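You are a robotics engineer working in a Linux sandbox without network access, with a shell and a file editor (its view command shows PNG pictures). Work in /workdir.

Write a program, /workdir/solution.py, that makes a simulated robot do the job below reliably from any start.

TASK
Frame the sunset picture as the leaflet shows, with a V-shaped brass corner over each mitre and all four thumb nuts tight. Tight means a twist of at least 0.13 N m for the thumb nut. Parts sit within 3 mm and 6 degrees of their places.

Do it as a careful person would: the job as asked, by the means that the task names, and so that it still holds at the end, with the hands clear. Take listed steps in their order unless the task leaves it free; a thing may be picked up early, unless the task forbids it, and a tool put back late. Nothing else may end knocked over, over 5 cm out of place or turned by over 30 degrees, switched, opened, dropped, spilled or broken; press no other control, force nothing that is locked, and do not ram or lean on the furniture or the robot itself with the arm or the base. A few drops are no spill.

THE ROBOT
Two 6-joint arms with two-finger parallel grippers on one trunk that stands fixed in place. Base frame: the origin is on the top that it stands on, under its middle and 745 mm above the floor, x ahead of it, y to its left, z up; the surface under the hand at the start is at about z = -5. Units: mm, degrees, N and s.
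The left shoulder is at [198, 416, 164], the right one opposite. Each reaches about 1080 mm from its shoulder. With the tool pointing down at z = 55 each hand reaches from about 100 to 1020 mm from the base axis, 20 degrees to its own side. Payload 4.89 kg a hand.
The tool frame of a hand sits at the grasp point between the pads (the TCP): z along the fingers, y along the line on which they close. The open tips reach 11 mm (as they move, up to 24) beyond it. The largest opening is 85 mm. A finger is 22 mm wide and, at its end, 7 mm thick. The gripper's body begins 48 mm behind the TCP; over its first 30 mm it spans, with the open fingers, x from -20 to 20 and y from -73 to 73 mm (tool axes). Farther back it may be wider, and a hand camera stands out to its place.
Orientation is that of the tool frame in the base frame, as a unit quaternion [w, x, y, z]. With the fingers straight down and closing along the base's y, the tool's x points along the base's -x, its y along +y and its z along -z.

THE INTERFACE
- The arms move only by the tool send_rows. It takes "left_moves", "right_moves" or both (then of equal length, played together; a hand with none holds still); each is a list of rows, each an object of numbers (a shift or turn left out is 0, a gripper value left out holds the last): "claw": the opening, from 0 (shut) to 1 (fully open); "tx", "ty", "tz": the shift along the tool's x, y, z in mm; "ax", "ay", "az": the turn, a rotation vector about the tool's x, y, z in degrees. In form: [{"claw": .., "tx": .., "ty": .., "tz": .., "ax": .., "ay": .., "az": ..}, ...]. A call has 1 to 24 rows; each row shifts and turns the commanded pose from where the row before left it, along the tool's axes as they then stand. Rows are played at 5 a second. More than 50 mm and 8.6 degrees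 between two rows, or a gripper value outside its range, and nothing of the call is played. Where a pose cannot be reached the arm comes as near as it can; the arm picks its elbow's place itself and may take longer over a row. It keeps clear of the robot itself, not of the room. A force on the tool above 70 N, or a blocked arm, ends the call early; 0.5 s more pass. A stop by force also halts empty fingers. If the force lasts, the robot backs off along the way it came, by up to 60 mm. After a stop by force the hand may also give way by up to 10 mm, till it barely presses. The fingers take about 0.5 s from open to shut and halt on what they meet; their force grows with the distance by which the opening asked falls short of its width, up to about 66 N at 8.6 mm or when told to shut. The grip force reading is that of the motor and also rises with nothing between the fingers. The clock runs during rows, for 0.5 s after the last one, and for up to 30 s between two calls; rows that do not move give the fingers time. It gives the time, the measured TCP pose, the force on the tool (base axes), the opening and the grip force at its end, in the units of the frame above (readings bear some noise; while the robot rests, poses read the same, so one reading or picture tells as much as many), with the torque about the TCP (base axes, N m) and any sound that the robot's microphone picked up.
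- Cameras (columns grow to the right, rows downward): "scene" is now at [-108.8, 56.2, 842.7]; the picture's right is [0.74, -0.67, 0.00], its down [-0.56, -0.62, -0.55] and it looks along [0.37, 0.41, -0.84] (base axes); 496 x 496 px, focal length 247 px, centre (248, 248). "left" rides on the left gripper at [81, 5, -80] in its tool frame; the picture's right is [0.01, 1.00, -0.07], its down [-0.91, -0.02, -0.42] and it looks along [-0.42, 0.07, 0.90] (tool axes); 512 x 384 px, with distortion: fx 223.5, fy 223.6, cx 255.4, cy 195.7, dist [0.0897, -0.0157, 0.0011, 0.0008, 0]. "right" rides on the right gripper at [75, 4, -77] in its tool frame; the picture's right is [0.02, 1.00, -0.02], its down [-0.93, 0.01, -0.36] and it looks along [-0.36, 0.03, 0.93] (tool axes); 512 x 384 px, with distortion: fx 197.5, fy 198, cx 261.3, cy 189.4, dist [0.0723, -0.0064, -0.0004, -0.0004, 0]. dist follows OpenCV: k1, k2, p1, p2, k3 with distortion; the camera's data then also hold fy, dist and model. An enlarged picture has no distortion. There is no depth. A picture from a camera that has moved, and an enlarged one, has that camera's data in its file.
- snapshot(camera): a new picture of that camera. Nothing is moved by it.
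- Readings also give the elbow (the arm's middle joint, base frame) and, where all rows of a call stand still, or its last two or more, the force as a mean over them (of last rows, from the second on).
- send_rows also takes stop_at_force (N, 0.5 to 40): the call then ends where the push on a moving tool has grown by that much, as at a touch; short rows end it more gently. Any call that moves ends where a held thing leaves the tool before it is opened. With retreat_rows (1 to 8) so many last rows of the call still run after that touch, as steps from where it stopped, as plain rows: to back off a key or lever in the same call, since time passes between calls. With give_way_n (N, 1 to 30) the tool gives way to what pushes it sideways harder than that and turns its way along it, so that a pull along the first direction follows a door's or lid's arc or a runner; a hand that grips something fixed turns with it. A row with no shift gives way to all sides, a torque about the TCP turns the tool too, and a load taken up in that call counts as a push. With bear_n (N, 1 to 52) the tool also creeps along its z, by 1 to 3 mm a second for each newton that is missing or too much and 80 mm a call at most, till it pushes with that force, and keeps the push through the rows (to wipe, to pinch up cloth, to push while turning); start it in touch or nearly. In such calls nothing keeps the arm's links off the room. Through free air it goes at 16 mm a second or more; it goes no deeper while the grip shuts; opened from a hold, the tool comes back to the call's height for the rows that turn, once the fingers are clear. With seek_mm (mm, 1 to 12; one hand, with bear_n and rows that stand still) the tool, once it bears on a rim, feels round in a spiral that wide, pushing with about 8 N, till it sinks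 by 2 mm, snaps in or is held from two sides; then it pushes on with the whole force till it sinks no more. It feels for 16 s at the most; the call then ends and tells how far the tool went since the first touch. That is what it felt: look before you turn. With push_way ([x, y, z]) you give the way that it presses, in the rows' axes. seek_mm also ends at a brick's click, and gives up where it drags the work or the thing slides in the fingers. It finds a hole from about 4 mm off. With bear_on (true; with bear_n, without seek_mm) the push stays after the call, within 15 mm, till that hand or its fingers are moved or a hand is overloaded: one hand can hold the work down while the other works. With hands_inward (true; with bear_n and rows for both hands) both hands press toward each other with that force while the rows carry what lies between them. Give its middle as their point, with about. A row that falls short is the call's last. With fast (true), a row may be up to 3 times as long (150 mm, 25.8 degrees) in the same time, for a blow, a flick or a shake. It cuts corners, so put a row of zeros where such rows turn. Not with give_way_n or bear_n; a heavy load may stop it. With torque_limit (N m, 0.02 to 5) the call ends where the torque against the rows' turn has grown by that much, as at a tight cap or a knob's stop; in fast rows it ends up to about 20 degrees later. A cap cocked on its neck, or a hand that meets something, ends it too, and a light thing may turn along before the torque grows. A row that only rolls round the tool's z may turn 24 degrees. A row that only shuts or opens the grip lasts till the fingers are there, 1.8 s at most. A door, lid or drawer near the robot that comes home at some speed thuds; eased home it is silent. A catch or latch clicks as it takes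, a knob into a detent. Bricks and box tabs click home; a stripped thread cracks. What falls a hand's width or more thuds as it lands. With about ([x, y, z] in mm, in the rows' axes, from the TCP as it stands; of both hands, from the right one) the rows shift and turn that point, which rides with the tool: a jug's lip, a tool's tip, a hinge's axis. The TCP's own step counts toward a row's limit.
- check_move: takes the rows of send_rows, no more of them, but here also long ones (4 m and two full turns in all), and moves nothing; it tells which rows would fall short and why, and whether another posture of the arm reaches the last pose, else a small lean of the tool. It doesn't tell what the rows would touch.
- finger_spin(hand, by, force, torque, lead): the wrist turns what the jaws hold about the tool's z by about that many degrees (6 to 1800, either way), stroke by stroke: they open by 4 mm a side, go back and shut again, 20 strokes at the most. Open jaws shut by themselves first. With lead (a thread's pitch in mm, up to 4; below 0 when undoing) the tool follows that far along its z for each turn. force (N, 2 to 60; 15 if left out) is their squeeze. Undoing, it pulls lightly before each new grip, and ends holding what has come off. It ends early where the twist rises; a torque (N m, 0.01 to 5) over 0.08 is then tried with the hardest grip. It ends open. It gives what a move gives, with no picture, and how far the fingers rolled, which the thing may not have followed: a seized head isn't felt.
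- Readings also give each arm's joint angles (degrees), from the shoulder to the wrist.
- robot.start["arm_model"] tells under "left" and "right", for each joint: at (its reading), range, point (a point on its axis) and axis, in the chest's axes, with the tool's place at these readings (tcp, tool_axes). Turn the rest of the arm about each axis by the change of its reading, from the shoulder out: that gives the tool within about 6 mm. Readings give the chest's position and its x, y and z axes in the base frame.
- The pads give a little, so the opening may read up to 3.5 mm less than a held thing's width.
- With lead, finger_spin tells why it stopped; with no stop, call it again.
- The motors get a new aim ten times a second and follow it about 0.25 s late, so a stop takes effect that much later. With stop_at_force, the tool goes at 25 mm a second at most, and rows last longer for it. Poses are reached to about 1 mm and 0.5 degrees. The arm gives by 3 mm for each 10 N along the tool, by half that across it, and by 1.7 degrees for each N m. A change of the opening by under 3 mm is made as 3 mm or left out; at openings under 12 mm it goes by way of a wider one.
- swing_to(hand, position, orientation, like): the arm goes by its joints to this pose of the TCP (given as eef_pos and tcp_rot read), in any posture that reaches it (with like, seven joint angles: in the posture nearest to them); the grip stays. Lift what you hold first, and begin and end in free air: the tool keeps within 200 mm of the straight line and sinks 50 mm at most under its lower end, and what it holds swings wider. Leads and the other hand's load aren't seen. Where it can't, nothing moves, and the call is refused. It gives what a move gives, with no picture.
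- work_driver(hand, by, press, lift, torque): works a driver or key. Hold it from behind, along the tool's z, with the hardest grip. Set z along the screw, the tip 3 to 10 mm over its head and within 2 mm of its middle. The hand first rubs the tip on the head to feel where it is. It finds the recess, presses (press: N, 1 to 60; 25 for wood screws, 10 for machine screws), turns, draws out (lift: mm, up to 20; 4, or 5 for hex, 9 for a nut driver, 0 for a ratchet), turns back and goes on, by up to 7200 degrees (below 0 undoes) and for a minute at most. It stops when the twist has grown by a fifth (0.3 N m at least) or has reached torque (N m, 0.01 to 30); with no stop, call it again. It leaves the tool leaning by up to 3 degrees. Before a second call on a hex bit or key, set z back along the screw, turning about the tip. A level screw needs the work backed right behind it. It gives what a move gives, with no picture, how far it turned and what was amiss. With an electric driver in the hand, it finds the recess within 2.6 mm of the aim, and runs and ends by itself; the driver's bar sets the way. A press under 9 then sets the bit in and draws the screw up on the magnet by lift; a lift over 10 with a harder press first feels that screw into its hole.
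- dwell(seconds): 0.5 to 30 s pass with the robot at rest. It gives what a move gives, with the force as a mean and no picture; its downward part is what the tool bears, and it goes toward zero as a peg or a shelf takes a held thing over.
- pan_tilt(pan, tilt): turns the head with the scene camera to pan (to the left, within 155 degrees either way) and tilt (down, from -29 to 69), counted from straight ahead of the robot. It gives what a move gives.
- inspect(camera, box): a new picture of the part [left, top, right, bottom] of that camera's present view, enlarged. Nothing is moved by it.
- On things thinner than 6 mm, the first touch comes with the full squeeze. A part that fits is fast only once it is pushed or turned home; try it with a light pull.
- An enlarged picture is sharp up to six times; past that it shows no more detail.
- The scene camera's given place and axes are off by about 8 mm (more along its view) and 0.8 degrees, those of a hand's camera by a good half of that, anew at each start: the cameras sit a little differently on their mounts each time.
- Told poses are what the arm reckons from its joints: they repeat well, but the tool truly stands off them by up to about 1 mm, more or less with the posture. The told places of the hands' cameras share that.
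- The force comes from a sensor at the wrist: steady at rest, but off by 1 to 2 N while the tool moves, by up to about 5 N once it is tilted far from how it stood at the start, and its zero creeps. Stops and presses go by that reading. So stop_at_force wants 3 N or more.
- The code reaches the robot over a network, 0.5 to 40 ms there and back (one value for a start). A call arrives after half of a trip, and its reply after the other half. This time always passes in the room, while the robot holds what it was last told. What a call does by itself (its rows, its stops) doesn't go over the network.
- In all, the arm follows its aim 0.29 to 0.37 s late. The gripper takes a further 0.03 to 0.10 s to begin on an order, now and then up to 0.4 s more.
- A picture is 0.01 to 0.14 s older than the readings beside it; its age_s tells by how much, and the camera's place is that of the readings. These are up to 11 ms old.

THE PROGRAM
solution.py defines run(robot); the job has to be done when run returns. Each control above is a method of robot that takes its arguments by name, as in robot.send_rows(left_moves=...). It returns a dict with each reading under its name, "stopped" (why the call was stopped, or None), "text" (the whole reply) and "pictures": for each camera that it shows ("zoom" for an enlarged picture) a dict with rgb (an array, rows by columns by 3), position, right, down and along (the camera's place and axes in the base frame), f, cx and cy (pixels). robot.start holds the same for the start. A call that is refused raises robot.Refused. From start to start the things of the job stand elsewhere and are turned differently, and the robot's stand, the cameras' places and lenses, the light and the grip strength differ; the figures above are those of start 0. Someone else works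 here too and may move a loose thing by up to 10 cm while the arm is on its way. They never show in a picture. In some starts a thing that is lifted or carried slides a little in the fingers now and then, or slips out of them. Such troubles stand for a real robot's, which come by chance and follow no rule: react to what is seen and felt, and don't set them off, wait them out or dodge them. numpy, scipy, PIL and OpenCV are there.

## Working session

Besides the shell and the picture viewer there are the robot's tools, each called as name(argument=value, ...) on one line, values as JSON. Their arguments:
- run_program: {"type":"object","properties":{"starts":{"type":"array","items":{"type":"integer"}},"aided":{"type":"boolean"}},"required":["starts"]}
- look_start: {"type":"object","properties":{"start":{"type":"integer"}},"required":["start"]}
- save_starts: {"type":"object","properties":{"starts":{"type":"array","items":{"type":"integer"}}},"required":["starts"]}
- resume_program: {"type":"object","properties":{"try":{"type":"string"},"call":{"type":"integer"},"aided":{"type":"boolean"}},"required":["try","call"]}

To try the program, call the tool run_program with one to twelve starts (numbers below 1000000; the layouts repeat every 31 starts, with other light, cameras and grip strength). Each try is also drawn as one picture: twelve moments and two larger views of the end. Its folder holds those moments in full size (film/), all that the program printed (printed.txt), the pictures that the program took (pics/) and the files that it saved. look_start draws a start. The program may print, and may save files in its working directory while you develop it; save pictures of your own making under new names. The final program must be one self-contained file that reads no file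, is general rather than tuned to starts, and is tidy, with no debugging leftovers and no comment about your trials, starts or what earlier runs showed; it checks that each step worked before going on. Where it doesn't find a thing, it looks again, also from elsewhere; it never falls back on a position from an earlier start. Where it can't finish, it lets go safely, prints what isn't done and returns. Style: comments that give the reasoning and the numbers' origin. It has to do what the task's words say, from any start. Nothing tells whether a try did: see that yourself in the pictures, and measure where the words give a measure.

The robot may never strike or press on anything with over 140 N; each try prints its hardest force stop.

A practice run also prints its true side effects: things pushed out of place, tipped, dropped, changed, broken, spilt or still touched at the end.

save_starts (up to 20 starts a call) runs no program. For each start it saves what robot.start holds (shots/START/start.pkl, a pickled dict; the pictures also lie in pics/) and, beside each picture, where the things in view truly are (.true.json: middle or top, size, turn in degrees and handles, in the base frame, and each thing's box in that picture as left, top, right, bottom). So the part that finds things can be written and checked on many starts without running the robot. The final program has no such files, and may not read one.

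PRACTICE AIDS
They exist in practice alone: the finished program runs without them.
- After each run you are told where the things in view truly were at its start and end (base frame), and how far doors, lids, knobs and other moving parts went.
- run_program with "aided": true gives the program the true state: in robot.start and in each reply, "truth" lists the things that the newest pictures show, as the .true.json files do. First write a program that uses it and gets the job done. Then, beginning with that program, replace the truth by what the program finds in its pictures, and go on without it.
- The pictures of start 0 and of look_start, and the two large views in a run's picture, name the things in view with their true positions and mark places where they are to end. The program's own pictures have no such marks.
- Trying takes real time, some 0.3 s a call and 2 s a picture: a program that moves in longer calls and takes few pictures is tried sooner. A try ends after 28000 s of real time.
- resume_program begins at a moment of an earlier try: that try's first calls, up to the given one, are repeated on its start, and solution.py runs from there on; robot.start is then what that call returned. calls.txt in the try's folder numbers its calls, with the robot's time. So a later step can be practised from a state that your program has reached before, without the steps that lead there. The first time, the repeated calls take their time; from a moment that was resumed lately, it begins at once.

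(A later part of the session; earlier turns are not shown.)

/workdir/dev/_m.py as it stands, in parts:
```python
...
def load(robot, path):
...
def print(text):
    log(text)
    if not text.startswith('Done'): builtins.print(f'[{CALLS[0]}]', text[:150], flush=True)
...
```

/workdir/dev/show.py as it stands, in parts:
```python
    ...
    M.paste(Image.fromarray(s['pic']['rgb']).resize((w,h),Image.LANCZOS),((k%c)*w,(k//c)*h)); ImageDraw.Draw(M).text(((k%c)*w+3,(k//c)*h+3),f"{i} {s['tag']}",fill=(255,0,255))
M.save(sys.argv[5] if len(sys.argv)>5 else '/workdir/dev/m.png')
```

run_program(starts=[64,67], aided=true)

```text
start 64: the program ran to its end; ended at 1206 s after 753 calls; force stops 0; side effects: none; picture: runs/028_start64/film.png
truly, at the start (base frame, mm): frame back panel middle [375.0, 185.0, 24.0], turned -91.0 degrees; sunset picture middle [371.0, 630.0, 83.0], turned -4.0 degrees; black spacer middle [484.0, 449.0, 13.0], turned 89.0 degrees; cream window mount middle [327.0, 433.0, 12.0], turned 90.0 degrees; clear pane middle [367.0, 583.0, 83.0], turned -4.0 degrees; long frame rail middle [146.0, -146.0, 10.0], turned 164.0 degrees; short frame rail middle [211.0, -76.0, 10.0], turned 157.0 degrees; long frame rail middle [419.0, -176.0, 10.0], turned -10.0 degrees; short frame rail middle [330.0, 25.0, 10.0], turned -180.0 degrees; brass corner middle [150.0, -219.0, 12.0], turned -104.0 degrees; brass corner middle [219.0, -239.0, 12.0], turned 88.0 degrees; brass corner middle [289.0, -268.0, 12.0], turned -112.0 degrees; brass corner middle [370.0, -297.0, 12.0], turned 92.0 degrees; thumb nut middle [387.0, -68.0, 6.0], turned 70.0 degrees; thumb nut middle [400.0, -110.0, 6.0], turned -124.0 degrees; thumb nut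 middle [504.0, -73.0, 6.0], turned 77.0 degrees
truly, at the end (base frame, mm): frame back panel middle [374.0, 178.0, 24.0], turned -91.0 degrees; sunset picture middle [374.0, 178.0, 15.0], turned -91.0 degrees; cream window mount middle [373.0, 178.0, 23.0], turned 89.0 degrees; clear pane middle [374.0, 178.0, 26.0], turned 89.0 degrees; long frame rail middle [459.0, 176.0, 24.0], turned 89.0 degrees; short frame rail middle [375.0, 288.0, 24.0], turned 179.0 degrees; long frame rail middle [289.0, 179.0, 24.0], turned -91.0 degrees; short frame rail middle [372.0, 67.0, 24.0], turned -1.0 degrees; brass corner middle [340.0, 119.0, 30.0], turned -7.0 degrees; brass corner middle [439.0, 266.0, 38.0], turned 179.0 degrees; brass corner middle [312.0, 268.0, 38.0], turned -91.0 degrees; brass corner middle [436.0, 88.0, 38.0], turned 89.0 degrees; thumb nut middle [454.0, 69.0, 47.0], turned -130.0 degrees; thumb nut middle [457.0, 284.0, 47.0], turned 50.0 degrees; thumb nut middle [294.0, 286.0, 47.0], turned 158.0 degrees; thumb nut middle [291.0, 72.0, 47.0], turned -82.0 degrees
[102] Trouble with the spacer: the spacer does not go down.
[566] Trouble with a thumb nut: the nut is not where it seemed to be.
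end step 17 sim 1206 real 1858

start 67: the program ran to its end; ended at 168 s after 99 calls; force stops 0; side effects: none; picture: runs/028_start67/film.png
truly, at the start (base frame, mm): frame back panel middle [295.0, 126.0, 21.0], turned -89.0 degrees; sunset picture middle [294.0, 527.0, 80.0], turned 180.0 degrees; black spacer middle [243.0, 396.0, 11.0], turned -91.0 degrees; cream window mount middle [434.0, 384.0, 10.0], turned -88.0 degrees; clear pane middle [294.0, 574.0, 80.0], turned 180.0 degrees; long frame rail middle [181.0, -263.0, 7.0], turned 178.0 degrees; short frame rail middle [341.0, -32.0, 7.0], turned -2.0 degrees; long frame rail middle [296.0, -100.0, 7.0], turned -7.0 degrees; short frame rail middle [228.0, -162.0, 7.0], turned -178.0 degrees; brass corner middle [199.0, -371.0, 10.0], turned -82.0 degrees; brass corner middle [275.0, -356.0, 10.0], turned 116.0 degrees; brass corner middle [362.0, -352.0, 10.0], turned -83.0 degrees; brass corner middle [437.0, -345.0, 10.0], turned 94.0 degrees; thumb nut middle [439.0, 29.0, 3.0], turned -57.0 degrees; thumb nut middle [468.0, 231.0, 3.0], turned 35.0 degrees; thumb nut middle [433.0, 103.0, 3.0], turned 117.0 degrees
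truly, at the end (base frame, mm): frame back panel middle [295.0, 126.0, 21.0], turned -89.0 degrees; sunset picture middle [295.0, 126.0, 11.0], turned -89.0 degrees; black spacer middle [243.0, 396.0, 11.0], turned -91.0 degrees; cream window mount middle [434.0, 384.0, 10.0], turned -88.0 degrees; clear pane middle [294.0, 574.0, 80.0], turned 180.0 degrees; long frame rail middle [181.0, -263.0, 7.0], turned 178.0 degrees; short frame rail middle [341.0, -32.0, 7.0], turned -2.0 degrees; long frame rail middle [296.0, -100.0, 7.0], turned -7.0 degrees; short frame rail middle [228.0, -162.0, 7.0], turned -178.0 degrees; brass corner middle [199.0, -371.0, 10.0], turned -82.0 degrees; brass corner middle [275.0, -356.0, 10.0], turned 116.0 degrees; brass corner middle [362.0, -352.0, 10.0], turned -83.0 degrees; brass corner middle [437.0, -345.0, 10.0], turned 94.0 degrees; thumb nut middle [439.0, 29.0, 3.0], turned -57.0 degrees; thumb nut middle [468.0, 231.0, 3.0], turned 35.0 degrees; thumb nut middle [433.0, 103.0, 3.0], turned 117.0 degrees
[84] Trouble with the spacer: the left arm finds no clear way to [-115.  700.  430.].
[87] Trouble with the spacer: the left arm finds no clear way to [-115.  700.  430.].
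[90] NOT DONE from step 2
[93] Trouble with taking the hands clear: the left arm finds no clear way to [-115.  700.  430.].
[96] Trouble with taking the hands clear: the left arm finds no clear way to [-115.  700.  430.].
end step 2 sim 168 real 178
```

```bash
cd /workdir; grep -v "stroke\|   seen" runs/028_start64/log.txt | cut -c1-220
```

```text
[0 0s] STEP 0 finding the kit
[9 10s] leaflet 0.54 [552.1  89.9  -5.   -4.    0. ]
[25 32s] leaflet [544.7  94.   -5.   -4.    0. ] 205.87 0.88
[52 67s] calibration left 9 [ 1.24 -0.27 -9.22  0.16 -0.01  0.36 -1.66  2.32  4.05 -0.13  1.04 -0.02] 0.96
[52 67s] Done: finding the kit.
[52 67s] STEP 1 the picture
[58 87s] picture [371.7 629.8  83.6  -3.6  90. ] 0.67
[58 87s] printed 27.61
[58 87s] plans [-34, 16, -34, 16]
[61 93s] grip picture 3.2 3.12
[65 101s] panel [-0.34  0.01 -0.11  0.07] 0.97
[66 101s] peaks [58.5] [54.11] 1.54 54.11
[69 108s] foot short 0.78
[76 124s] touch picture 0.01
[77 126s] Done: the picture.
[77 126s] STEP 2 the spacer
[77 126s] plan spacer left lean 0 [12.6]
[83 131s] measure spacer [1.19 0.39 0.85 1.18 0.54 0.46] 0.8
[83 131s] plan spacer left lean 0 [12.6]
[86 136s] measure spacer [-0.1  -0.41 -0.   -0.   -0.   -0.12] 0.77
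[89 140s] grip spacer 12.5 12.49
[93 146s] panel [ 0.48  0.15 -0.07 -0.04] 0.99
[96 148s] in hand [-0.12 -0.31  0.09 -0.37 -0.31  0.23] 0.98
[98 152s] short 3.16 [-0.7  0.1 -0.4]
[99 156s] wiggle 0.4 2.06 [-0.9 -0.1  2.7]
[100 160s] wiggle 1.2 2.06 [ 0.5 -0.1  2.6]
[101 163s] wiggle 2.2 2.06 [-0.6  0.7  2.5]
[102 167s] wiggle 3.2 1.96 [ 0.3 -1.1  2.6]
[102 167s] Trouble with the spacer: the spacer does not go down.
[122 201s] plan spacer left lean 0 [12.6]
[128 220s] measure spacer [ 3.    0.09 -0.19  1.    3.63  1.27] 0.82
[128 220s] plan spacer left lean 0 [12.6]
[131 224s] measure spacer [-0.25 -0.13 -0.   -0.    0.   -0.16] 0.78
[134 227s] grip spacer 12.5 12.49
[138 233s] panel [-0.72  0.28 -0.18  0.1 ] 0.99
[141 235s] in hand [ 0.29 -0.27  0.01 -0.   -0.21  0.11] 0.88
[143 240s] short 2.65 [-0.5  0.8 -0.3]
[144 243s] wiggle 0.4 1.65 [-0.4 -0.2  2.8]
[148 253s] touch spacer -0.29
[149 254s] Done: the spacer.
[149 254s] STEP 3 the window mount
[149 254s] plan mount left lean 0 [12.6]
[155 263s] measure mount [-1.37 -0.37 -0.09  0.07 -1.41  0.13] 0.89
[155 263s] plan mount left lean 0 [12.6]
[158 268s] measure mount [ 0.24 -0.5  -0.   -0.    0.   -0.05] 0.78
[161 271s] grip mount 24.0 24.98
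[165 276s] panel [ 0.42 -0.38 -0.16 -0.04] 1.0
[168 278s] in hand [ 0.54 -0.14  0.17  2.48 -0.13 -0.2 ] 0.73
[170 283s] short 2.02 [ 0.1 -0.1  0. ]
[171 286s] wiggle 0.4 1.22 [ 0.2 -0.7  3. ]
[175 294s] touch mount -0.32
[176 296s] Done: the window mount.
[176 296s] STEP 4 the pane
[179 301s] rack [369.7 605.8  -0.7 176.    0. ] 0.53
[179 301s] plans [-32, 23, -32, 23, -32, 23, -32, 23]
[182 306s] grip pane 3.2 3.12
[186 313s] panel [-0.71  0.14 -0.54  0.05] 0.98
[187 313s] peaks [46.25 59.  ] [14.75 33.44] 1.89 33.44
[192 322s] foot short 0.75
[199 338s] touch pane -0.24
[200 339s] Done: the pane.
[200 339s] STEP 5 a long rail
[200 339s] plan long rail left lean 0 [12.6 12.6]
[203 343s] measure long rail [ 0.86  0.38  0.    0.    0.   -0.04] 0.99
[203 343s] plan long rail left lean 0 [12.6 12.6]
[206 349s] measure long rail [ 0.09 -0.39 -0.   -0.    0.    0.05] 1.0
[209 353s] grip long rail 26.9 27.06
[214 364s] panel [ 0.31 -0.1   0.1   0.01] 0.98
[217 367s] in hand [-0.47 -0.45 -0.04  0.   -0.06  0.02] 0.98
[221 374s] short 0.21 [-0.1  0.9 -0.8]
[223 377s] Done: a long rail.
[223 377s] STEP 6 a long rail
[223 377s] plan long rail left lean 0 [12.6]
[226 383s] measure long rail [-1.09 -0.41 -0.    0.   -0.   -0.01] 0.97
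[226 383s] plan long rail left lean 0 [12.6]
[229 387s] measure long rail [-0.08 -0.06 -0.    0.   -0.   -0.03] 1.0
[232 390s] grip long rail 27.2 27.06
[236 396s] panel [ 0.18  0.09 -0.22  0.06] 1.0
[239 399s] in hand [ 0.26 -0.15  0.22 -0.   -0.09 -0.01] 1.0
[243 406s] short 0.55 [-1.   2.1  1.5]
[245 409s] Done: a long rail.
[245 409s] STEP 7 a short rail
[245 409s] plan short rail left lean 0 [12.6 12.6]
[248 412s] measure short rail [ 0.82  0.5  -0.    0.   -0.    0.33] 0.98
[248 412s] plan short rail left lean 0 [12.6 12.6]
[251 416s] measure short rail [-0.32 -0.05 -0.   -0.    0.    0.07] 1.0
[254 420s] grip short rail 27.2 27.06
[259 429s] panel [ 0.03 -0.61 -0.42  0.03] 0.98
[262 431s] in hand [ 0.15 -0.16  0.15 -0.    0.02 -0.04] 0.95
[266 438s] short 7.52 [-0.6  0.5 -1.3]
[267 441s] wiggle 0.4 0.02 [-3.1  1.4  8.5]
[269 445s] Done: a short rail.
[269 445s] STEP 8 a short rail
[269 445s] plan short rail left lean 0 [12.6]
[272 449s] measure short rail [ 0.33  0.12 -0.    0.   -0.    0.6 ] 0.97
[272 449s] plan short rail left lean 0 [12.6]
[275 453s] measure short rail [-0.3  -0.02 -0.   -0.   -0.    0.03] 1.0
[278 456s] grip short rail 27.2 27.06
[282 462s] panel [-0.42  0.14  0.33  0.03] 1.0
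[285 464s] in hand [ 0.09 -0.43  0.02 -0.    0.02 -0.13] 0.99
[289 471s] short 7.45 [-0.2  0.7 -0.5]
[290 475s] wiggle 0.4 5.15 [-4.4  1.1  7.8]
[291 478s] wiggle 1.2 4.75 [-4.5  1.8  8.2]
[292 482s] wiggle 2.2 0.25 [-6.4  2.5 12.6]
[294 485s] Done: a short rail.
[294 485s] STEP 9 bringing the studs within reach
[294 485s] Done: bringing the studs within reach.
[294 485s] STEP 10 a brass corner
[294 485s] plan corner left lean 0 [12.6  12.6  12.59 12.6 ]
[298 490s] measure corner [-0.55  0.26 -0.    0.   -0.    1.28] 1.0
[298 490s] plan corner left lean 0 [12.6  12.6  12.59 12.6 ]
[302 494s] measure corner [ 0.29  0.53 -0.    0.   -0.    0.15] 0.98
[305 498s] grip corner 18.9 18.21
[310 505s] panel [ 0.08 -0.33  0.76 -0.11] 0.94
[314 507s] in hand [-0.08 -0.46  0.27 -0.01  0.09  0.05] 0.93
[317 512s] short 1.39 [-0.2  0.4  0.2]
[318 516s] wiggle 0.4 1.09 [-1.8 -0.8  9.7]
[320 519s] Done: a brass corner.
[320 519s] STEP 11 a brass corner
[320 519s] plan corner left lean 0 [12.6  12.59 12.6 ]
[325 528s] measure corner [-1.07 -0.2  -0.    0.   -0.    1.76] 1.0
[325 528s] plan corner left lean 0 [12.6  12.59 12.6 ]
[329 530s] measure corner [-0.44  0.67 -0.    0.   -0.    0.07] 0.94
[332 535s] grip corner 18.9 18.21
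[337 541s] panel [0.06 0.21 0.66 0.05] 1.0
[341 543s] in hand [-0.38 -0.27  0.28 -0.01  0.09 -0.07] 1.0
[343 547s] short 1.39 [-0.1  1.1  0.1]
[344 550s] wiggle 0.4 1.29 [-1.9  1.5  8.4]
[346 554s] Done: a brass corner.
[346 554s] STEP 12 a brass corner
[346 554s] plan corner left lean 0 [12.59 12.6 ]
[350 559s] measure corner [ 0.35  0.78 -0.    0.   -0.    2.03] 1.0
[350 559s] plan corner left lean 0 [12.59 12.6 ]
[354 562s] measure corner [-0.33  0.85 -0.    0.    0.    0.29] 0.95
[357 567s] grip corner 18.9 18.21
[362 573s] panel [ 0.42  0.96 -0.86 -0.12] 0.83
[366 576s] in hand [-0.   -0.14  0.22  0.01  0.1   0.01] 0.85
[369 580s] short 1.44 [0.6 0.9 0.8]
[370 584s] wiggle 0.4 1.34 [-0.9  0.9  9. ]
[372 587s] Done: a brass corner.
[372 587s] STEP 13 a brass corner
[372 587s] plan corner left lean 0 [12.6]
[376 591s] measure corner [-0.54  0.6  -0.    0.   -0.    1.91] 1.0
[376 591s] plan corner left lean 0 [12.6]
[380 594s] measure corner [ 0.53 -0.01 -0.    0.   -0.   -0.21] 0.93
[383 599s] grip corner 18.9 18.21
[388 605s] panel [-1.55 -0.28 -1.4   0.2 ] 0.99
[392 608s] in hand [ 0.12 -0.63  0.38 -0.01  0.08  0.11] 0.78
[395 612s] short 1.28 [-0.2  1.2 -0.2]
[396 616s] wiggle 0.4 1.18 [1.  3.2 7.6]
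[398 619s] Done: a brass corner.
[398 619s] STEP 14 a thumb nut
[398 619s] plan nut left lean 0 [12.6  12.6  12.53 12.6 ]
[402 622s] measure nut [ 2.32 -0.89 -0.   -0.   -0.   -0.  ] 1.0
[402 622s] plan nut left lean 0 [12.6  12.6  12.53 12.6 ]
[406 626s] measure nut [ 0.63 -0.13 -0.   -0.   -0.   -0.  ] 0.92
[409 630s] grip nut 19.5 19.57
[414 636s] panel [-0.24 -1.24  0.72  0.15] 0.94
[418 638s] in hand [-0.02 -0.22 -0.02  0.   -0.   -0.  ] 0.92
[420 641s] short 0.88 [ 0.1  1.  -0.7]
[421 644s] wiggle 0.4 -0.32 [-0.7  0.7  2.6]
[478 749s] twists [ 0.12 -0.07 -0.1   0.14  0.08 -0.06  0.14  0.15  0.09 -0.03  0.1   0.3   0.13  0.31  0.18  0.22  0.26  0.31  0.34]
[480 753s] Done: a thumb nut.
[480 753s] STEP 15 a thumb nut
[480 753s] plan nut left lean 0 [12.6  12.53 12.6 ]
[484 759s] measure nut [ 1.21 -0.54 -0.   -0.   -0.    0.  ] 0.96
[484 759s] plan nut left lean 0 [12.6  12.53 12.6 ]
[488 762s] measure nut [ 1.28 -0.53 -0.    0.   -0.   -0.  ] 0.92
[491 767s] grip nut 19.5 19.57
[496 773s] panel [-2.01  0.46  1.04 -0.43] 1.0
[500 775s] in hand [ 0.06 -0.51  0.01  0.   -0.   -0.  ] 0.98
[503 779s] short 2.55 [-0.2  1.5 -0.3]
[504 782s] wiggle 0.4 2.55 [-2.   4.8  5.5]
[505 786s] wiggle 1.2 -0.55 [-4.7  1.4  5.3]
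[559 892s] twists [ 0.11  0.11 -0.13 -0.1   0.05  0.2   0.07 -0.19  0.14 -0.11  0.22  0.31  0.33  0.35  0.23  0.35]
[561 895s] Done: a thumb nut.
[561 895s] STEP 16 a thumb nut
[561 895s] plan nut left lean 0 [12.53 12.6 ]
[566 903s] measure nut [ 3.43  4.02 -0.    0.    0.   -0.  ] 0.33
[566 903s] Trouble with a thumb nut: the nut is not where it seemed to be.
[569 906s] plan nut left lean 0 [12.6]
[573 910s] measure nut [ 0.97 -0.72 -0.    0.   -0.    0.  ] 1.0
[573 910s] plan nut left lean 0 [12.6]
[577 913s] measure nut [ 0.55 -0.22 -0.    0.   -0.   -0.  ] 0.9
[580 917s] grip nut 18.9 19.57
[585 923s] panel [-1.59  1.05  0.37  0.15] 0.98
[589 926s] in hand [-0.04 -0.12  0.02 -0.   -0.   -0.  ] 0.87
[591 928s] short 2.94 [0.3 1.3 0. ]
[592 932s] wiggle 0.4 -0.56 [-1.6  5.   3.6]
[644 1032s] twists [0.04 0.03 0.04 0.06 0.04 0.06 0.09 0.08 0.07 0.04 0.08 0.34 0.71 0.7 ]
[646 1035s] Done: a thumb nut.
[646 1035s] STEP 17 a thumb nut
[661 1050s] plan nut left lean 0 [12.53]
[665 1056s] measure nut [ 0.51  0.66 -0.   -0.   -0.   -0.  ] 1.0
[665 1056s] plan nut left lean 0 [12.53]
[669 1060s] measure nut [ 0.98 -0.27 -0.    0.   -0.   -0.  ] 0.94
[672 1064s] grip nut 19.2 19.57
[677 1070s] panel [-0.71  0.44  0.73 -0.13] 0.95
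[681 1073s] in hand [ 0.27 -0.45  0.03  0.   -0.    0.  ] 0.98
[683 1075s] short 1.32 [-0.4  0.8 -0.7]
[684 1079s] wiggle 0.4 -0.78 [0.1 1.8 2.5]
[746 1190s] twists [ 0.05  0.12  0.01  0.13  0.14  0.16 -0.11  0.17  0.14  0.01  0.27 -0.15  0.33 -0.1   0.34 -0.09  0.42 -0.05  0.45  0.03  0.25  0.25  0.19  0.41]
[748 1193s] Done: a thumb nut.
[748 1193s] STEP 18
[751 1199s] final panel [374.4 178.1  12.8  88.9   0. ] 1.04
[753 1206s] Done: taking the hands clear.
```

View /workdir/runs/028_start64/film.png

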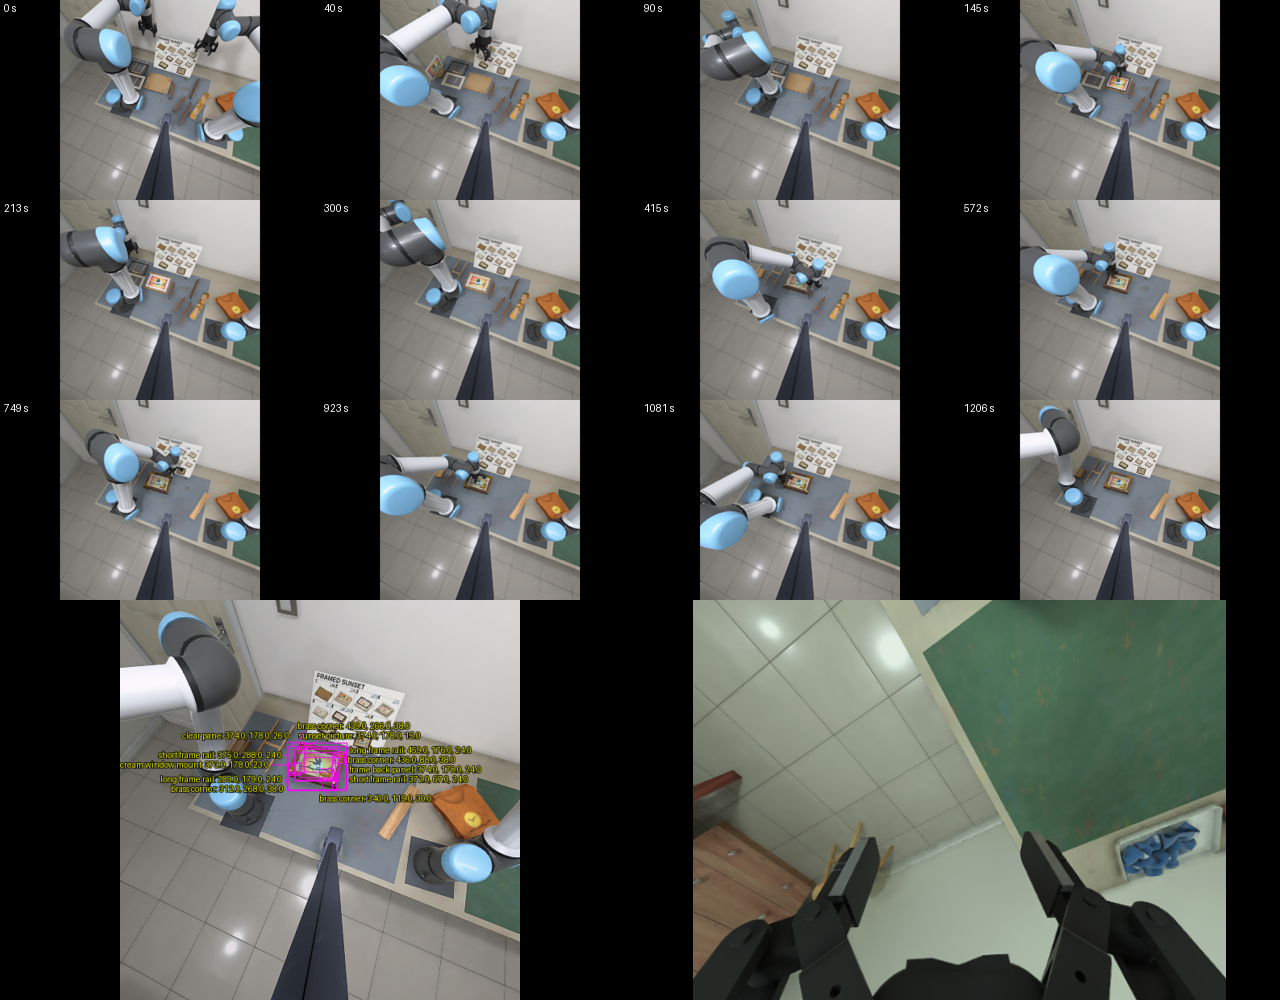

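```bash
cd /workdir && cat > dev/pp.py <<'EOF'
#!/usr/bin/env python3
# dev/pp.py run call call ... [-c cols] [-s scale]: montage of the program's pictures (nearest at or after call) -> dev/m.png ; 'l' lists
import sys, pickle, cv2, numpy as np
a = sys.argv[1:]; cols, sc = 3, 1.0
if '-c' in a: i = a.index('-c'); cols = int(a[i+1]); del a[i:i+2]
if '-s' in a: i = a.index('-s'); sc = float(a[i+1]); del a[i:i+2]
import glob
run = glob.glob(f'/workdir/runs/{a[0]}')[0]
pics = pickle.load(open(run + '/pics.pkl', 'rb'))
if a[1] == 'l': print([p['call'] for p in pics]); sys.exit()
if a[1] == 't':
    last = {}
    for p in pics:
        now = sorted((tuple(np.round(t['centre']).astype(int).tolist()), round(t['yaw']), round(t['tilt'])) for t in p['truth'] or [] if a[2] in t['name'])
        if (len(a) < 4 or int(a[3]) <= p['call'] <= int(a[4])) and now and now != last: print(p['call'], now)
        last = now
    sys.exit()
sel = []
for c in a[1:]:
    if '-' in c[1:]: lo, hi = map(int, c.split('-')); sel += [p for p in pics if lo <= p['call'] <= hi]
    elif int(c) < 0: sel.append(pics[int(c)])
    else: sel.append(min(pics, key=lambda p: abs(p['call'] - int(c))))
ims = []
for p in sel:
    im = cv2.imdecode(p['rgb'], 1)[..., ::-1].copy(); im = cv2.resize(im, (int(512*sc), int(384*sc)), interpolation=cv2.INTER_AREA if sc < 1 else cv2.INTER_CUBIC)
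    cv2.putText(im, str(p['call']), (3, 14), 0, .5, (0, 255, 255), 1); ims.append(im)
cols = min(cols, len(ims))
while len(ims) % cols: ims.append(ims[0]*0)
cv2.imwrite('/workdir/dev/m.png', np.vstack([np.hstack(ims[i:i+cols]) for i in range(0, len(ims), cols)]))
EOF
chmod +x dev/pp.py; dev/pp.py 028_start64 t corner 300 760 | cut -c1-200 | head -50
```

```text
309 [((150, -219, 12), -104, 0), ((219, -239, 12), 88, 0), ((289, -268, 12), -112, 0), ((397, 187, 71), 89, 1)]
313 [((150, -219, 12), -104, 0), ((219, -239, 12), 88, 0), ((289, -268, 12), -112, 0), ((438, 95, 70), 89, 0)]
324 [((150, -219, 12), -104, 0), ((219, -239, 12), 88, 0), ((289, -268, 12), -112, 0), ((438, 94, 38), 89, 0)]
336 [((150, -219, 12), -104, 0), ((289, -268, 12), -112, 0), ((398, 180, 70), 179, 0), ((438, 94, 38), 89, 0)]
340 [((150, -219, 12), -104, 0), ((289, -268, 12), -112, 0), ((438, 94, 38), 89, 0), ((440, 271, 71), 179, 0)]
349 [((150, -219, 12), -104, 0), ((289, -268, 12), -112, 0), ((438, 94, 38), 89, 0), ((441, 272, 38), 179, 0)]
361 [((150, -219, 12), -104, 0), ((405, 230, 69), -91, 0), ((438, 94, 38), 89, 0), ((441, 272, 38), 179, 0)]
365 [((150, -219, 12), -104, 0), ((314, 274, 70), -91, 0), ((438, 94, 38), 89, 0), ((441, 272, 38), 179, 0)]
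375 [((150, -219, 12), -104, 0), ((315, 275, 38), -91, 0), ((438, 94, 38), 89, 0), ((441, 272, 38), 179, 0)]
387 [((315, 275, 38), -91, 0), ((402, 138, 71), -1, 0), ((438, 94, 38), 89, 0), ((441, 272, 38), 179, 0)]
391 [((311, 95, 70), -1, 0), ((315, 275, 38), -91, 0), ((438, 94, 38), 89, 0), ((441, 272, 38), 179, 0)]
401 [((314, 273, 38), -91, 0), ((343, 123, 30), -7, 0), ((438, 93, 38), 89, 0), ((440, 271, 38), 179, 0)]
483 [((313, 272, 38), -91, 0), ((342, 122, 30), -8, 0), ((437, 91, 38), 89, 0), ((440, 269, 38), 179, 0)]
565 [((314, 270, 38), -92, 0), ((341, 120, 30), -7, 0), ((436, 90, 38), 89, 0), ((440, 268, 38), 179, 0)]
649 [((313, 269, 38), -91, 0), ((340, 120, 30), -8, 0), ((436, 89, 38), 89, 0), ((439, 267, 38), 179, 0)]
751 [((312, 268, 38), -91, 0), ((340, 119, 30), -7, 0), ((436, 88, 38), 89, 0), ((439, 266, 38), 179, 0)]
```

```bash
cd /workdir && dev/pp.py 028_start64 387 391 392 401 413 751; sed -n '390,402p' runs/028_start64/calls.txt | cut -c1-330; dev/pp.py 028_start64 t nut 380 420; ls runs/028_start64; du -sh runs/028_start64
```

```text
390 607.5 s send_rows
391 607.5 s snapshot
392 607.5 s inspect
393 608.4 s send_rows
394 609.7 s send_rows
395 612.0 s send_rows
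396 615.6 s send_rows
397 617.1 s send_rows
398 618.7 s send_rows
399 621.3 s send_rows
400 622.1 s send_rows
401 622.2 s snapshot
402 622.3 s inspect
391 [((210, 118, 6), 13, 0), ((387, -68, 6), 70, 0), ((400, -110, 6), -124, 0)]
401 [((387, -68, 6), 70, 0), ((400, -110, 6), -124, 0), ((504, -73, 6), 77, 0)]
413 [((210, 118, 6), 13, 0), ((400, -110, 6), -124, 0), ((414, 192, 77), 157, 0)]
417 [((210, 118, 6), 13, 0), ((400, -110, 6), -124, 0), ((456, 74, 77), 157, 0)]
calls.txt
film
film.png
fits.pkl
log.txt
pics
pics.pkl
printed.txt
solution.py
state_0.pkl
state_1.pkl
state_10.pkl
state_11.pkl
state_12.pkl
state_13.pkl
state_14.pkl
state_15.pkl
state_16.pkl
state_17.pkl
state_18.pkl
state_2.pkl
state_3.pkl
state_4.pkl
state_5.pkl
state_6.pkl
state_7.pkl
state_8.pkl
state_9.pkl
57M	runs/028_start64
```

View /workdir/dev/m.png

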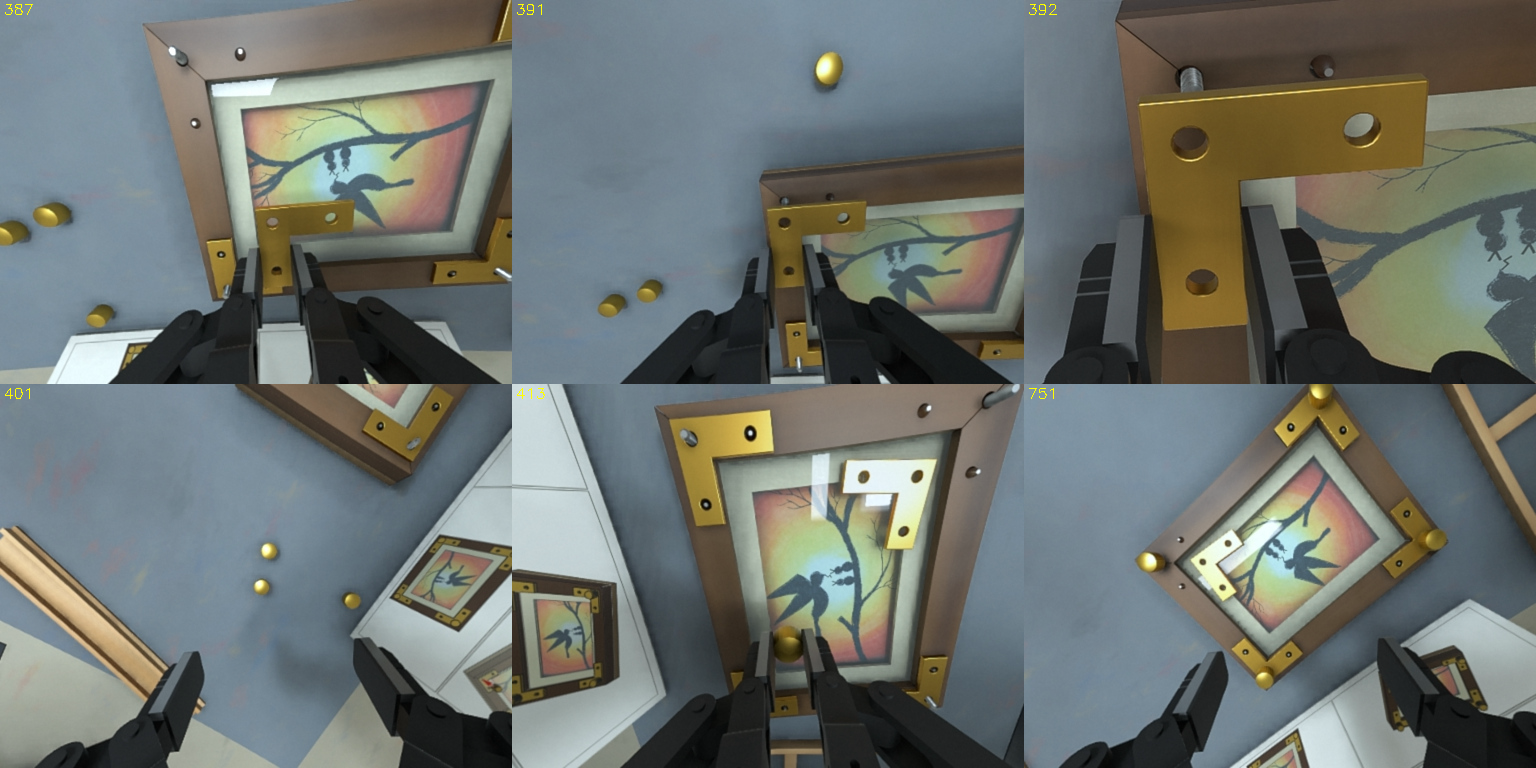

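```bash
cd /workdir && cat > solution.py <<'EOF'
def run(robot):
    def show(tag):
        r = robot.snapshot(camera='left')
        print(tag, [(t['centre'], t['yaw'], t['tilt']) for t in r['truth'] if 'corner' in t['name'] and t['centre'][0] < 400 and t['centre'][1] < 200], r.get('left_eef_pos'), r.get('left_opening'), r.get('left_force'))
    show('start')
    robot.send_rows(left_moves=[{'claw': (18.21 + 8) / 85}]); show('open')
    for dz in (2, 2, 2, 4, 8, 17):
        robot.send_rows(left_moves=[{'tz': -dz}]); show(f'up {dz}')
EOF
```

```text
(no output)
```

resume_program(try="028_start64", call=396, aided=true)

```text
start 64: the program ran to its end; ended at 622 s after 15 calls; force stops 0; side effects: fr vee0 is still touched; picture: runs/029_start64/film.png
truly, at the start (base frame, mm): frame back panel middle [375.0, 185.0, 24.0], turned -91.0 degrees; sunset picture middle [371.0, 630.0, 83.0], turned -4.0 degrees; black spacer middle [484.0, 449.0, 13.0], turned 89.0 degrees; cream window mount middle [327.0, 433.0, 12.0], turned 90.0 degrees; clear pane middle [367.0, 583.0, 83.0], turned -4.0 degrees; long frame rail middle [146.0, -146.0, 10.0], turned 164.0 degrees; short frame rail middle [211.0, -76.0, 10.0], turned 157.0 degrees; long frame rail middle [419.0, -176.0, 10.0], turned -10.0 degrees; short frame rail middle [330.0, 25.0, 10.0], turned -180.0 degrees; brass corner middle [150.0, -219.0, 12.0], turned -104.0 degrees; brass corner middle [219.0, -239.0, 12.0], turned 88.0 degrees; brass corner middle [289.0, -268.0, 12.0], turned -112.0 degrees; brass corner middle [370.0, -297.0, 12.0], turned 92.0 degrees; thumb nut middle [387.0, -68.0, 6.0], turned 70.0 degrees; thumb nut middle [400.0, -110.0, 6.0], turned -124.0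 degrees; thumb nut middle [504.0, -73.0, 6.0], turned 77.0 degrees
truly, at the end (base frame, mm): frame back panel middle [376.0, 183.0, 24.0], turned -91.0 degrees; sunset picture middle [376.0, 184.0, 15.0], turned -91.0 degrees; cream window mount middle [375.0, 184.0, 23.0], turned 89.0 degrees; clear pane middle [376.0, 183.0, 26.0], turned 89.0 degrees; long frame rail middle [461.0, 182.0, 24.0], turned 89.0 degrees; short frame rail middle [377.0, 293.0, 24.0], turned 179.0 degrees; long frame rail middle [291.0, 183.0, 24.0], turned -90.0 degrees; short frame rail middle [375.0, 72.0, 24.0], turned 0.0 degrees; brass corner middle [314.0, 93.0, 69.0], turned -6.0 degrees; brass corner middle [440.0, 271.0, 38.0], turned 179.0 degrees; brass corner middle [313.0, 273.0, 38.0], turned -91.0 degrees; brass corner middle [438.0, 93.0, 38.0], turned 89.0 degrees; thumb nut middle [387.0, -68.0, 6.0], turned 70.0 degrees; thumb nut middle [400.0, -110.0, 6.0], turned -124.0 degrees; thumb nut middle [210.0, 118.0, 6.0], turned 13.0 degrees; framing leaflet middle [636.0, 85.0, 128.0], turned -94.0 degrees
start [([312.0, 96.0, 38.0], -1.0, 0)] None None None
open [([312.0, 94.0, 40.0], -3.0, 3)] None None None
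up 2 [([313.0, 94.0, 40.0], -3.0, 4)] None None None
up 2 [([312.0, 94.0, 40.0], -3.0, 3)] None None None
up 2 [([313.0, 94.0, 42.0], -4.0, 3)] None None None
up 4 [([314.0, 93.0, 44.0], -6.0, 0)] None None None
up 8 [([314.0, 93.0, 52.0], -6.0, 0)] None None None
up 17 [([314.0, 93.0, 69.0], -6.0, 1)] None None None
```

```bash
cd /workdir && ls runs/029_start64/pics | head -20; python3 - <<'EOF'
import cv2, glob, numpy as np
fs = sorted(glob.glob('/workdir/runs/029_start64/pics/*left*.png'))
print(fs)
ims = [cv2.resize(cv2.imread(f)[160:370, 170:410], None, fx=2.5, fy=2.5, interpolation=cv2.INTER_CUBIC) for f in (fs[-8], fs[-7], fs[-1])]
cv2.imwrite('/workdir/dev/m.png', np.hstack(ims))
EOF
```

```text
442_left.json
442_left.png
444_left.json
444_left.png
446_left.json
446_left.png
448_left.json
448_left.png
450_left.json
450_left.png
452_left.json
452_left.png
454_left.json
454_left.png
456_left.json
456_left.png
['/workdir/runs/029_start64/pics/442_left.png', '/workdir/runs/029_start64/pics/444_left.png', '/workdir/runs/029_start64/pics/446_left.png', '/workdir/runs/029_start64/pics/448_left.png', '/workdir/runs/029_start64/pics/450_left.png', '/workdir/runs/029_start64/pics/452_left.png', '/workdir/runs/029_start64/pics/454_left.png', '/workdir/runs/029_start64/pics/456_left.png']
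```

View /workdir/dev/m.png

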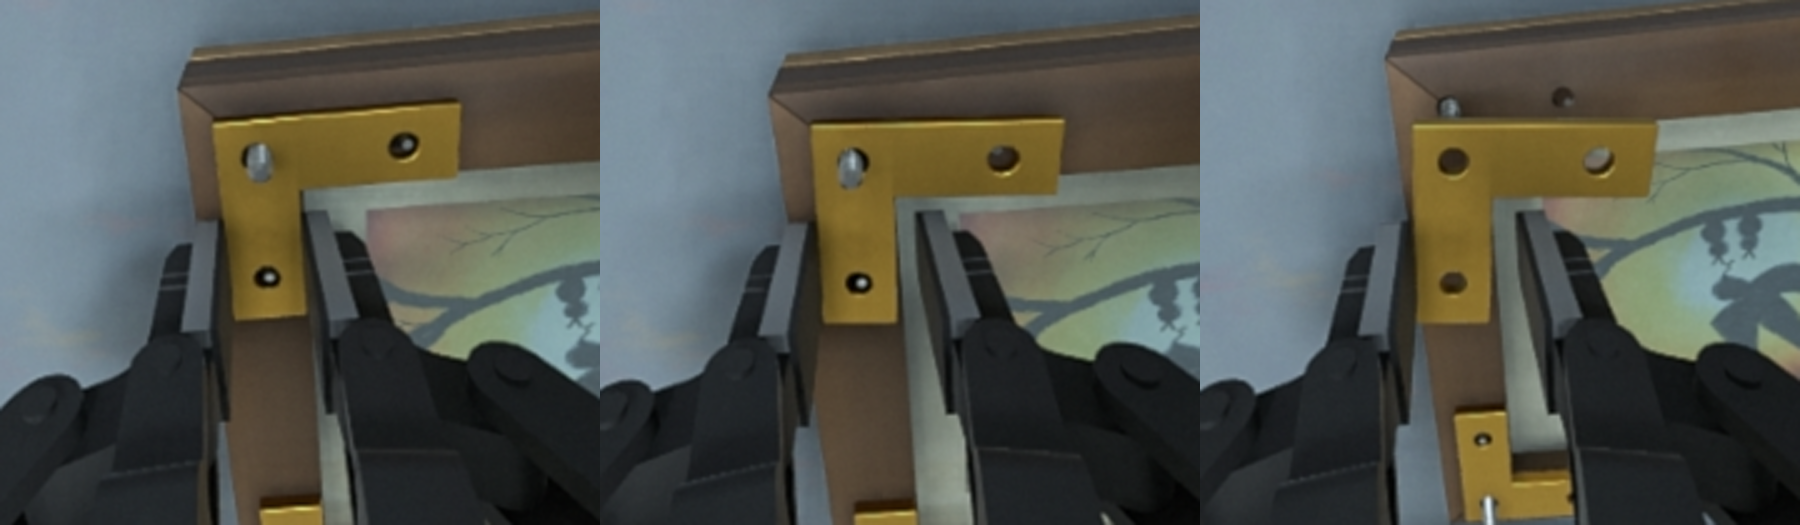

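```bash
cd /workdir && cat > solution.py <<'EOF'
def run(robot):
    def go(tag, *rows, **kw):
        q = robot.send_rows(left_moves=list(rows), **kw)
        r = robot.snapshot(camera='left')
        print(tag, [(t['centre'], t['yaw'], t['tilt']) for t in r['truth'] if ('corner' in t['name'] and t['centre'][0] < 400 and t['centre'][1] < 200) or 'panel' in t['name']], q['left_eef_pos'], q['left_opening'], q['left_force'], q['stopped'])
    go('still', {})
    for o in (16, 19.5, 23, 26, 30, 34, 40):
        go(f'open {o}', {'claw': o / 85})
    go('up', {'tz': -15}, {'tz': -15})
EOF
```

```text
(no output)
```

resume_program(try="028_start64", call=396, aided=true)

```text
start 64: the program ran to its end; ended at 626 s after 18 calls; force stops 0; side effects: none; picture: runs/030_start64/film.png
truly, at the start (base frame, mm): frame back panel middle [375.0, 185.0, 24.0], turned -91.0 degrees; sunset picture middle [371.0, 630.0, 83.0], turned -4.0 degrees; black spacer middle [484.0, 449.0, 13.0], turned 89.0 degrees; cream window mount middle [327.0, 433.0, 12.0], turned 90.0 degrees; clear pane middle [367.0, 583.0, 83.0], turned -4.0 degrees; long frame rail middle [146.0, -146.0, 10.0], turned 164.0 degrees; short frame rail middle [211.0, -76.0, 10.0], turned 157.0 degrees; long frame rail middle [419.0, -176.0, 10.0], turned -10.0 degrees; short frame rail middle [330.0, 25.0, 10.0], turned -180.0 degrees; brass corner middle [150.0, -219.0, 12.0], turned -104.0 degrees; brass corner middle [219.0, -239.0, 12.0], turned 88.0 degrees; brass corner middle [289.0, -268.0, 12.0], turned -112.0 degrees; brass corner middle [370.0, -297.0, 12.0], turned 92.0 degrees; thumb nut middle [387.0, -68.0, 6.0], turned 70.0 degrees; thumb nut middle [400.0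, -110.0, 6.0], turned -124.0 degrees; thumb nut middle [504.0, -73.0, 6.0], turned 77.0 degrees
truly, at the end (base frame, mm): frame back panel middle [376.0, 183.0, 24.0], turned -90.0 degrees; sunset picture middle [376.0, 183.0, 15.0], turned -90.0 degrees; cream window mount middle [375.0, 183.0, 23.0], turned 90.0 degrees; clear pane middle [376.0, 183.0, 26.0], turned 89.0 degrees; long frame rail middle [461.0, 182.0, 24.0], turned 90.0 degrees; short frame rail middle [376.0, 293.0, 24.0], turned 180.0 degrees; long frame rail middle [291.0, 183.0, 24.0], turned -90.0 degrees; short frame rail middle [375.0, 72.0, 24.0], turned 0.0 degrees; brass corner middle [312.0, 94.0, 38.0], turned -1.0 degrees; brass corner middle [440.0, 271.0, 38.0], turned 179.0 degrees; brass corner middle [313.0, 272.0, 38.0], turned -91.0 degrees; brass corner middle [438.0, 93.0, 38.0], turned 89.0 degrees; thumb nut middle [387.0, -68.0, 6.0], turned 70.0 degrees; thumb nut middle [400.0, -110.0, 6.0], turned -124.0 degrees; thumb nut middle [210.0, 118.0, 6.0], turned 13.0 degrees; framing leaflet middle [636.0, 85.0, 128.0], turned -94.0 degrees
still [([376.0, 184.0, 24.0], -91.0, 0), ([312.0, 96.0, 38.0], -1.0, 0)] [319.3, 77.1, 60.8] 18.9 [0.8, 2.9, 7.8] None
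open 16 [([376.0, 184.0, 24.0], -91.0, 0), ([312.0, 96.0, 38.0], -1.0, 0)] [319.2, 77.2, 60.9] 18.9 [-0.5, 1.2, -0.4] None
open 19.5 [([376.0, 183.0, 24.0], -90.0, 0), ([312.0, 94.0, 39.0], -2.0, 2)] [319.0, 76.5, 61.5] 20.5 [-0.7, -1.3, 1.6] None
open 23 [([376.0, 183.0, 24.0], -90.0, 0), ([312.0, 94.0, 39.0], -3.0, 1)] [318.6, 77.6, 61.4] 23.0 [0.1, 1.3, -0.2] None
open 26 [([376.0, 183.0, 24.0], -90.0, 0), ([313.0, 94.0, 40.0], -3.0, 3)] [318.9, 77.7, 60.9] 25.9 [-0.7, 2.7, -0.7] None
open 30 [([376.0, 183.0, 24.0], -90.0, 0), ([313.0, 93.0, 41.0], -4.0, 5)] [319.0, 78.0, 60.9] 30.1 [0.6, 3.3, -0.5] None
open 34 [([376.0, 183.0, 24.0], -90.0, 0), ([312.0, 94.0, 38.0], -1.0, 0)] [319.4, 77.1, 60.8] 33.9 [0.3, 0.6, -0.2] None
open 40 [([376.0, 183.0, 24.0], -90.0, 0), ([312.0, 94.0, 38.0], -1.0, 0)] [319.3, 77.1, 60.8] 40.0 [0.1, 0.7, -0.1] None
up [([376.0, 183.0, 24.0], -90.0, 0), ([312.0, 94.0, 38.0], -1.0, 0)] [318.7, 76.9, 87.4] 40.0 [0.4, 0.8, -1.1] None
```

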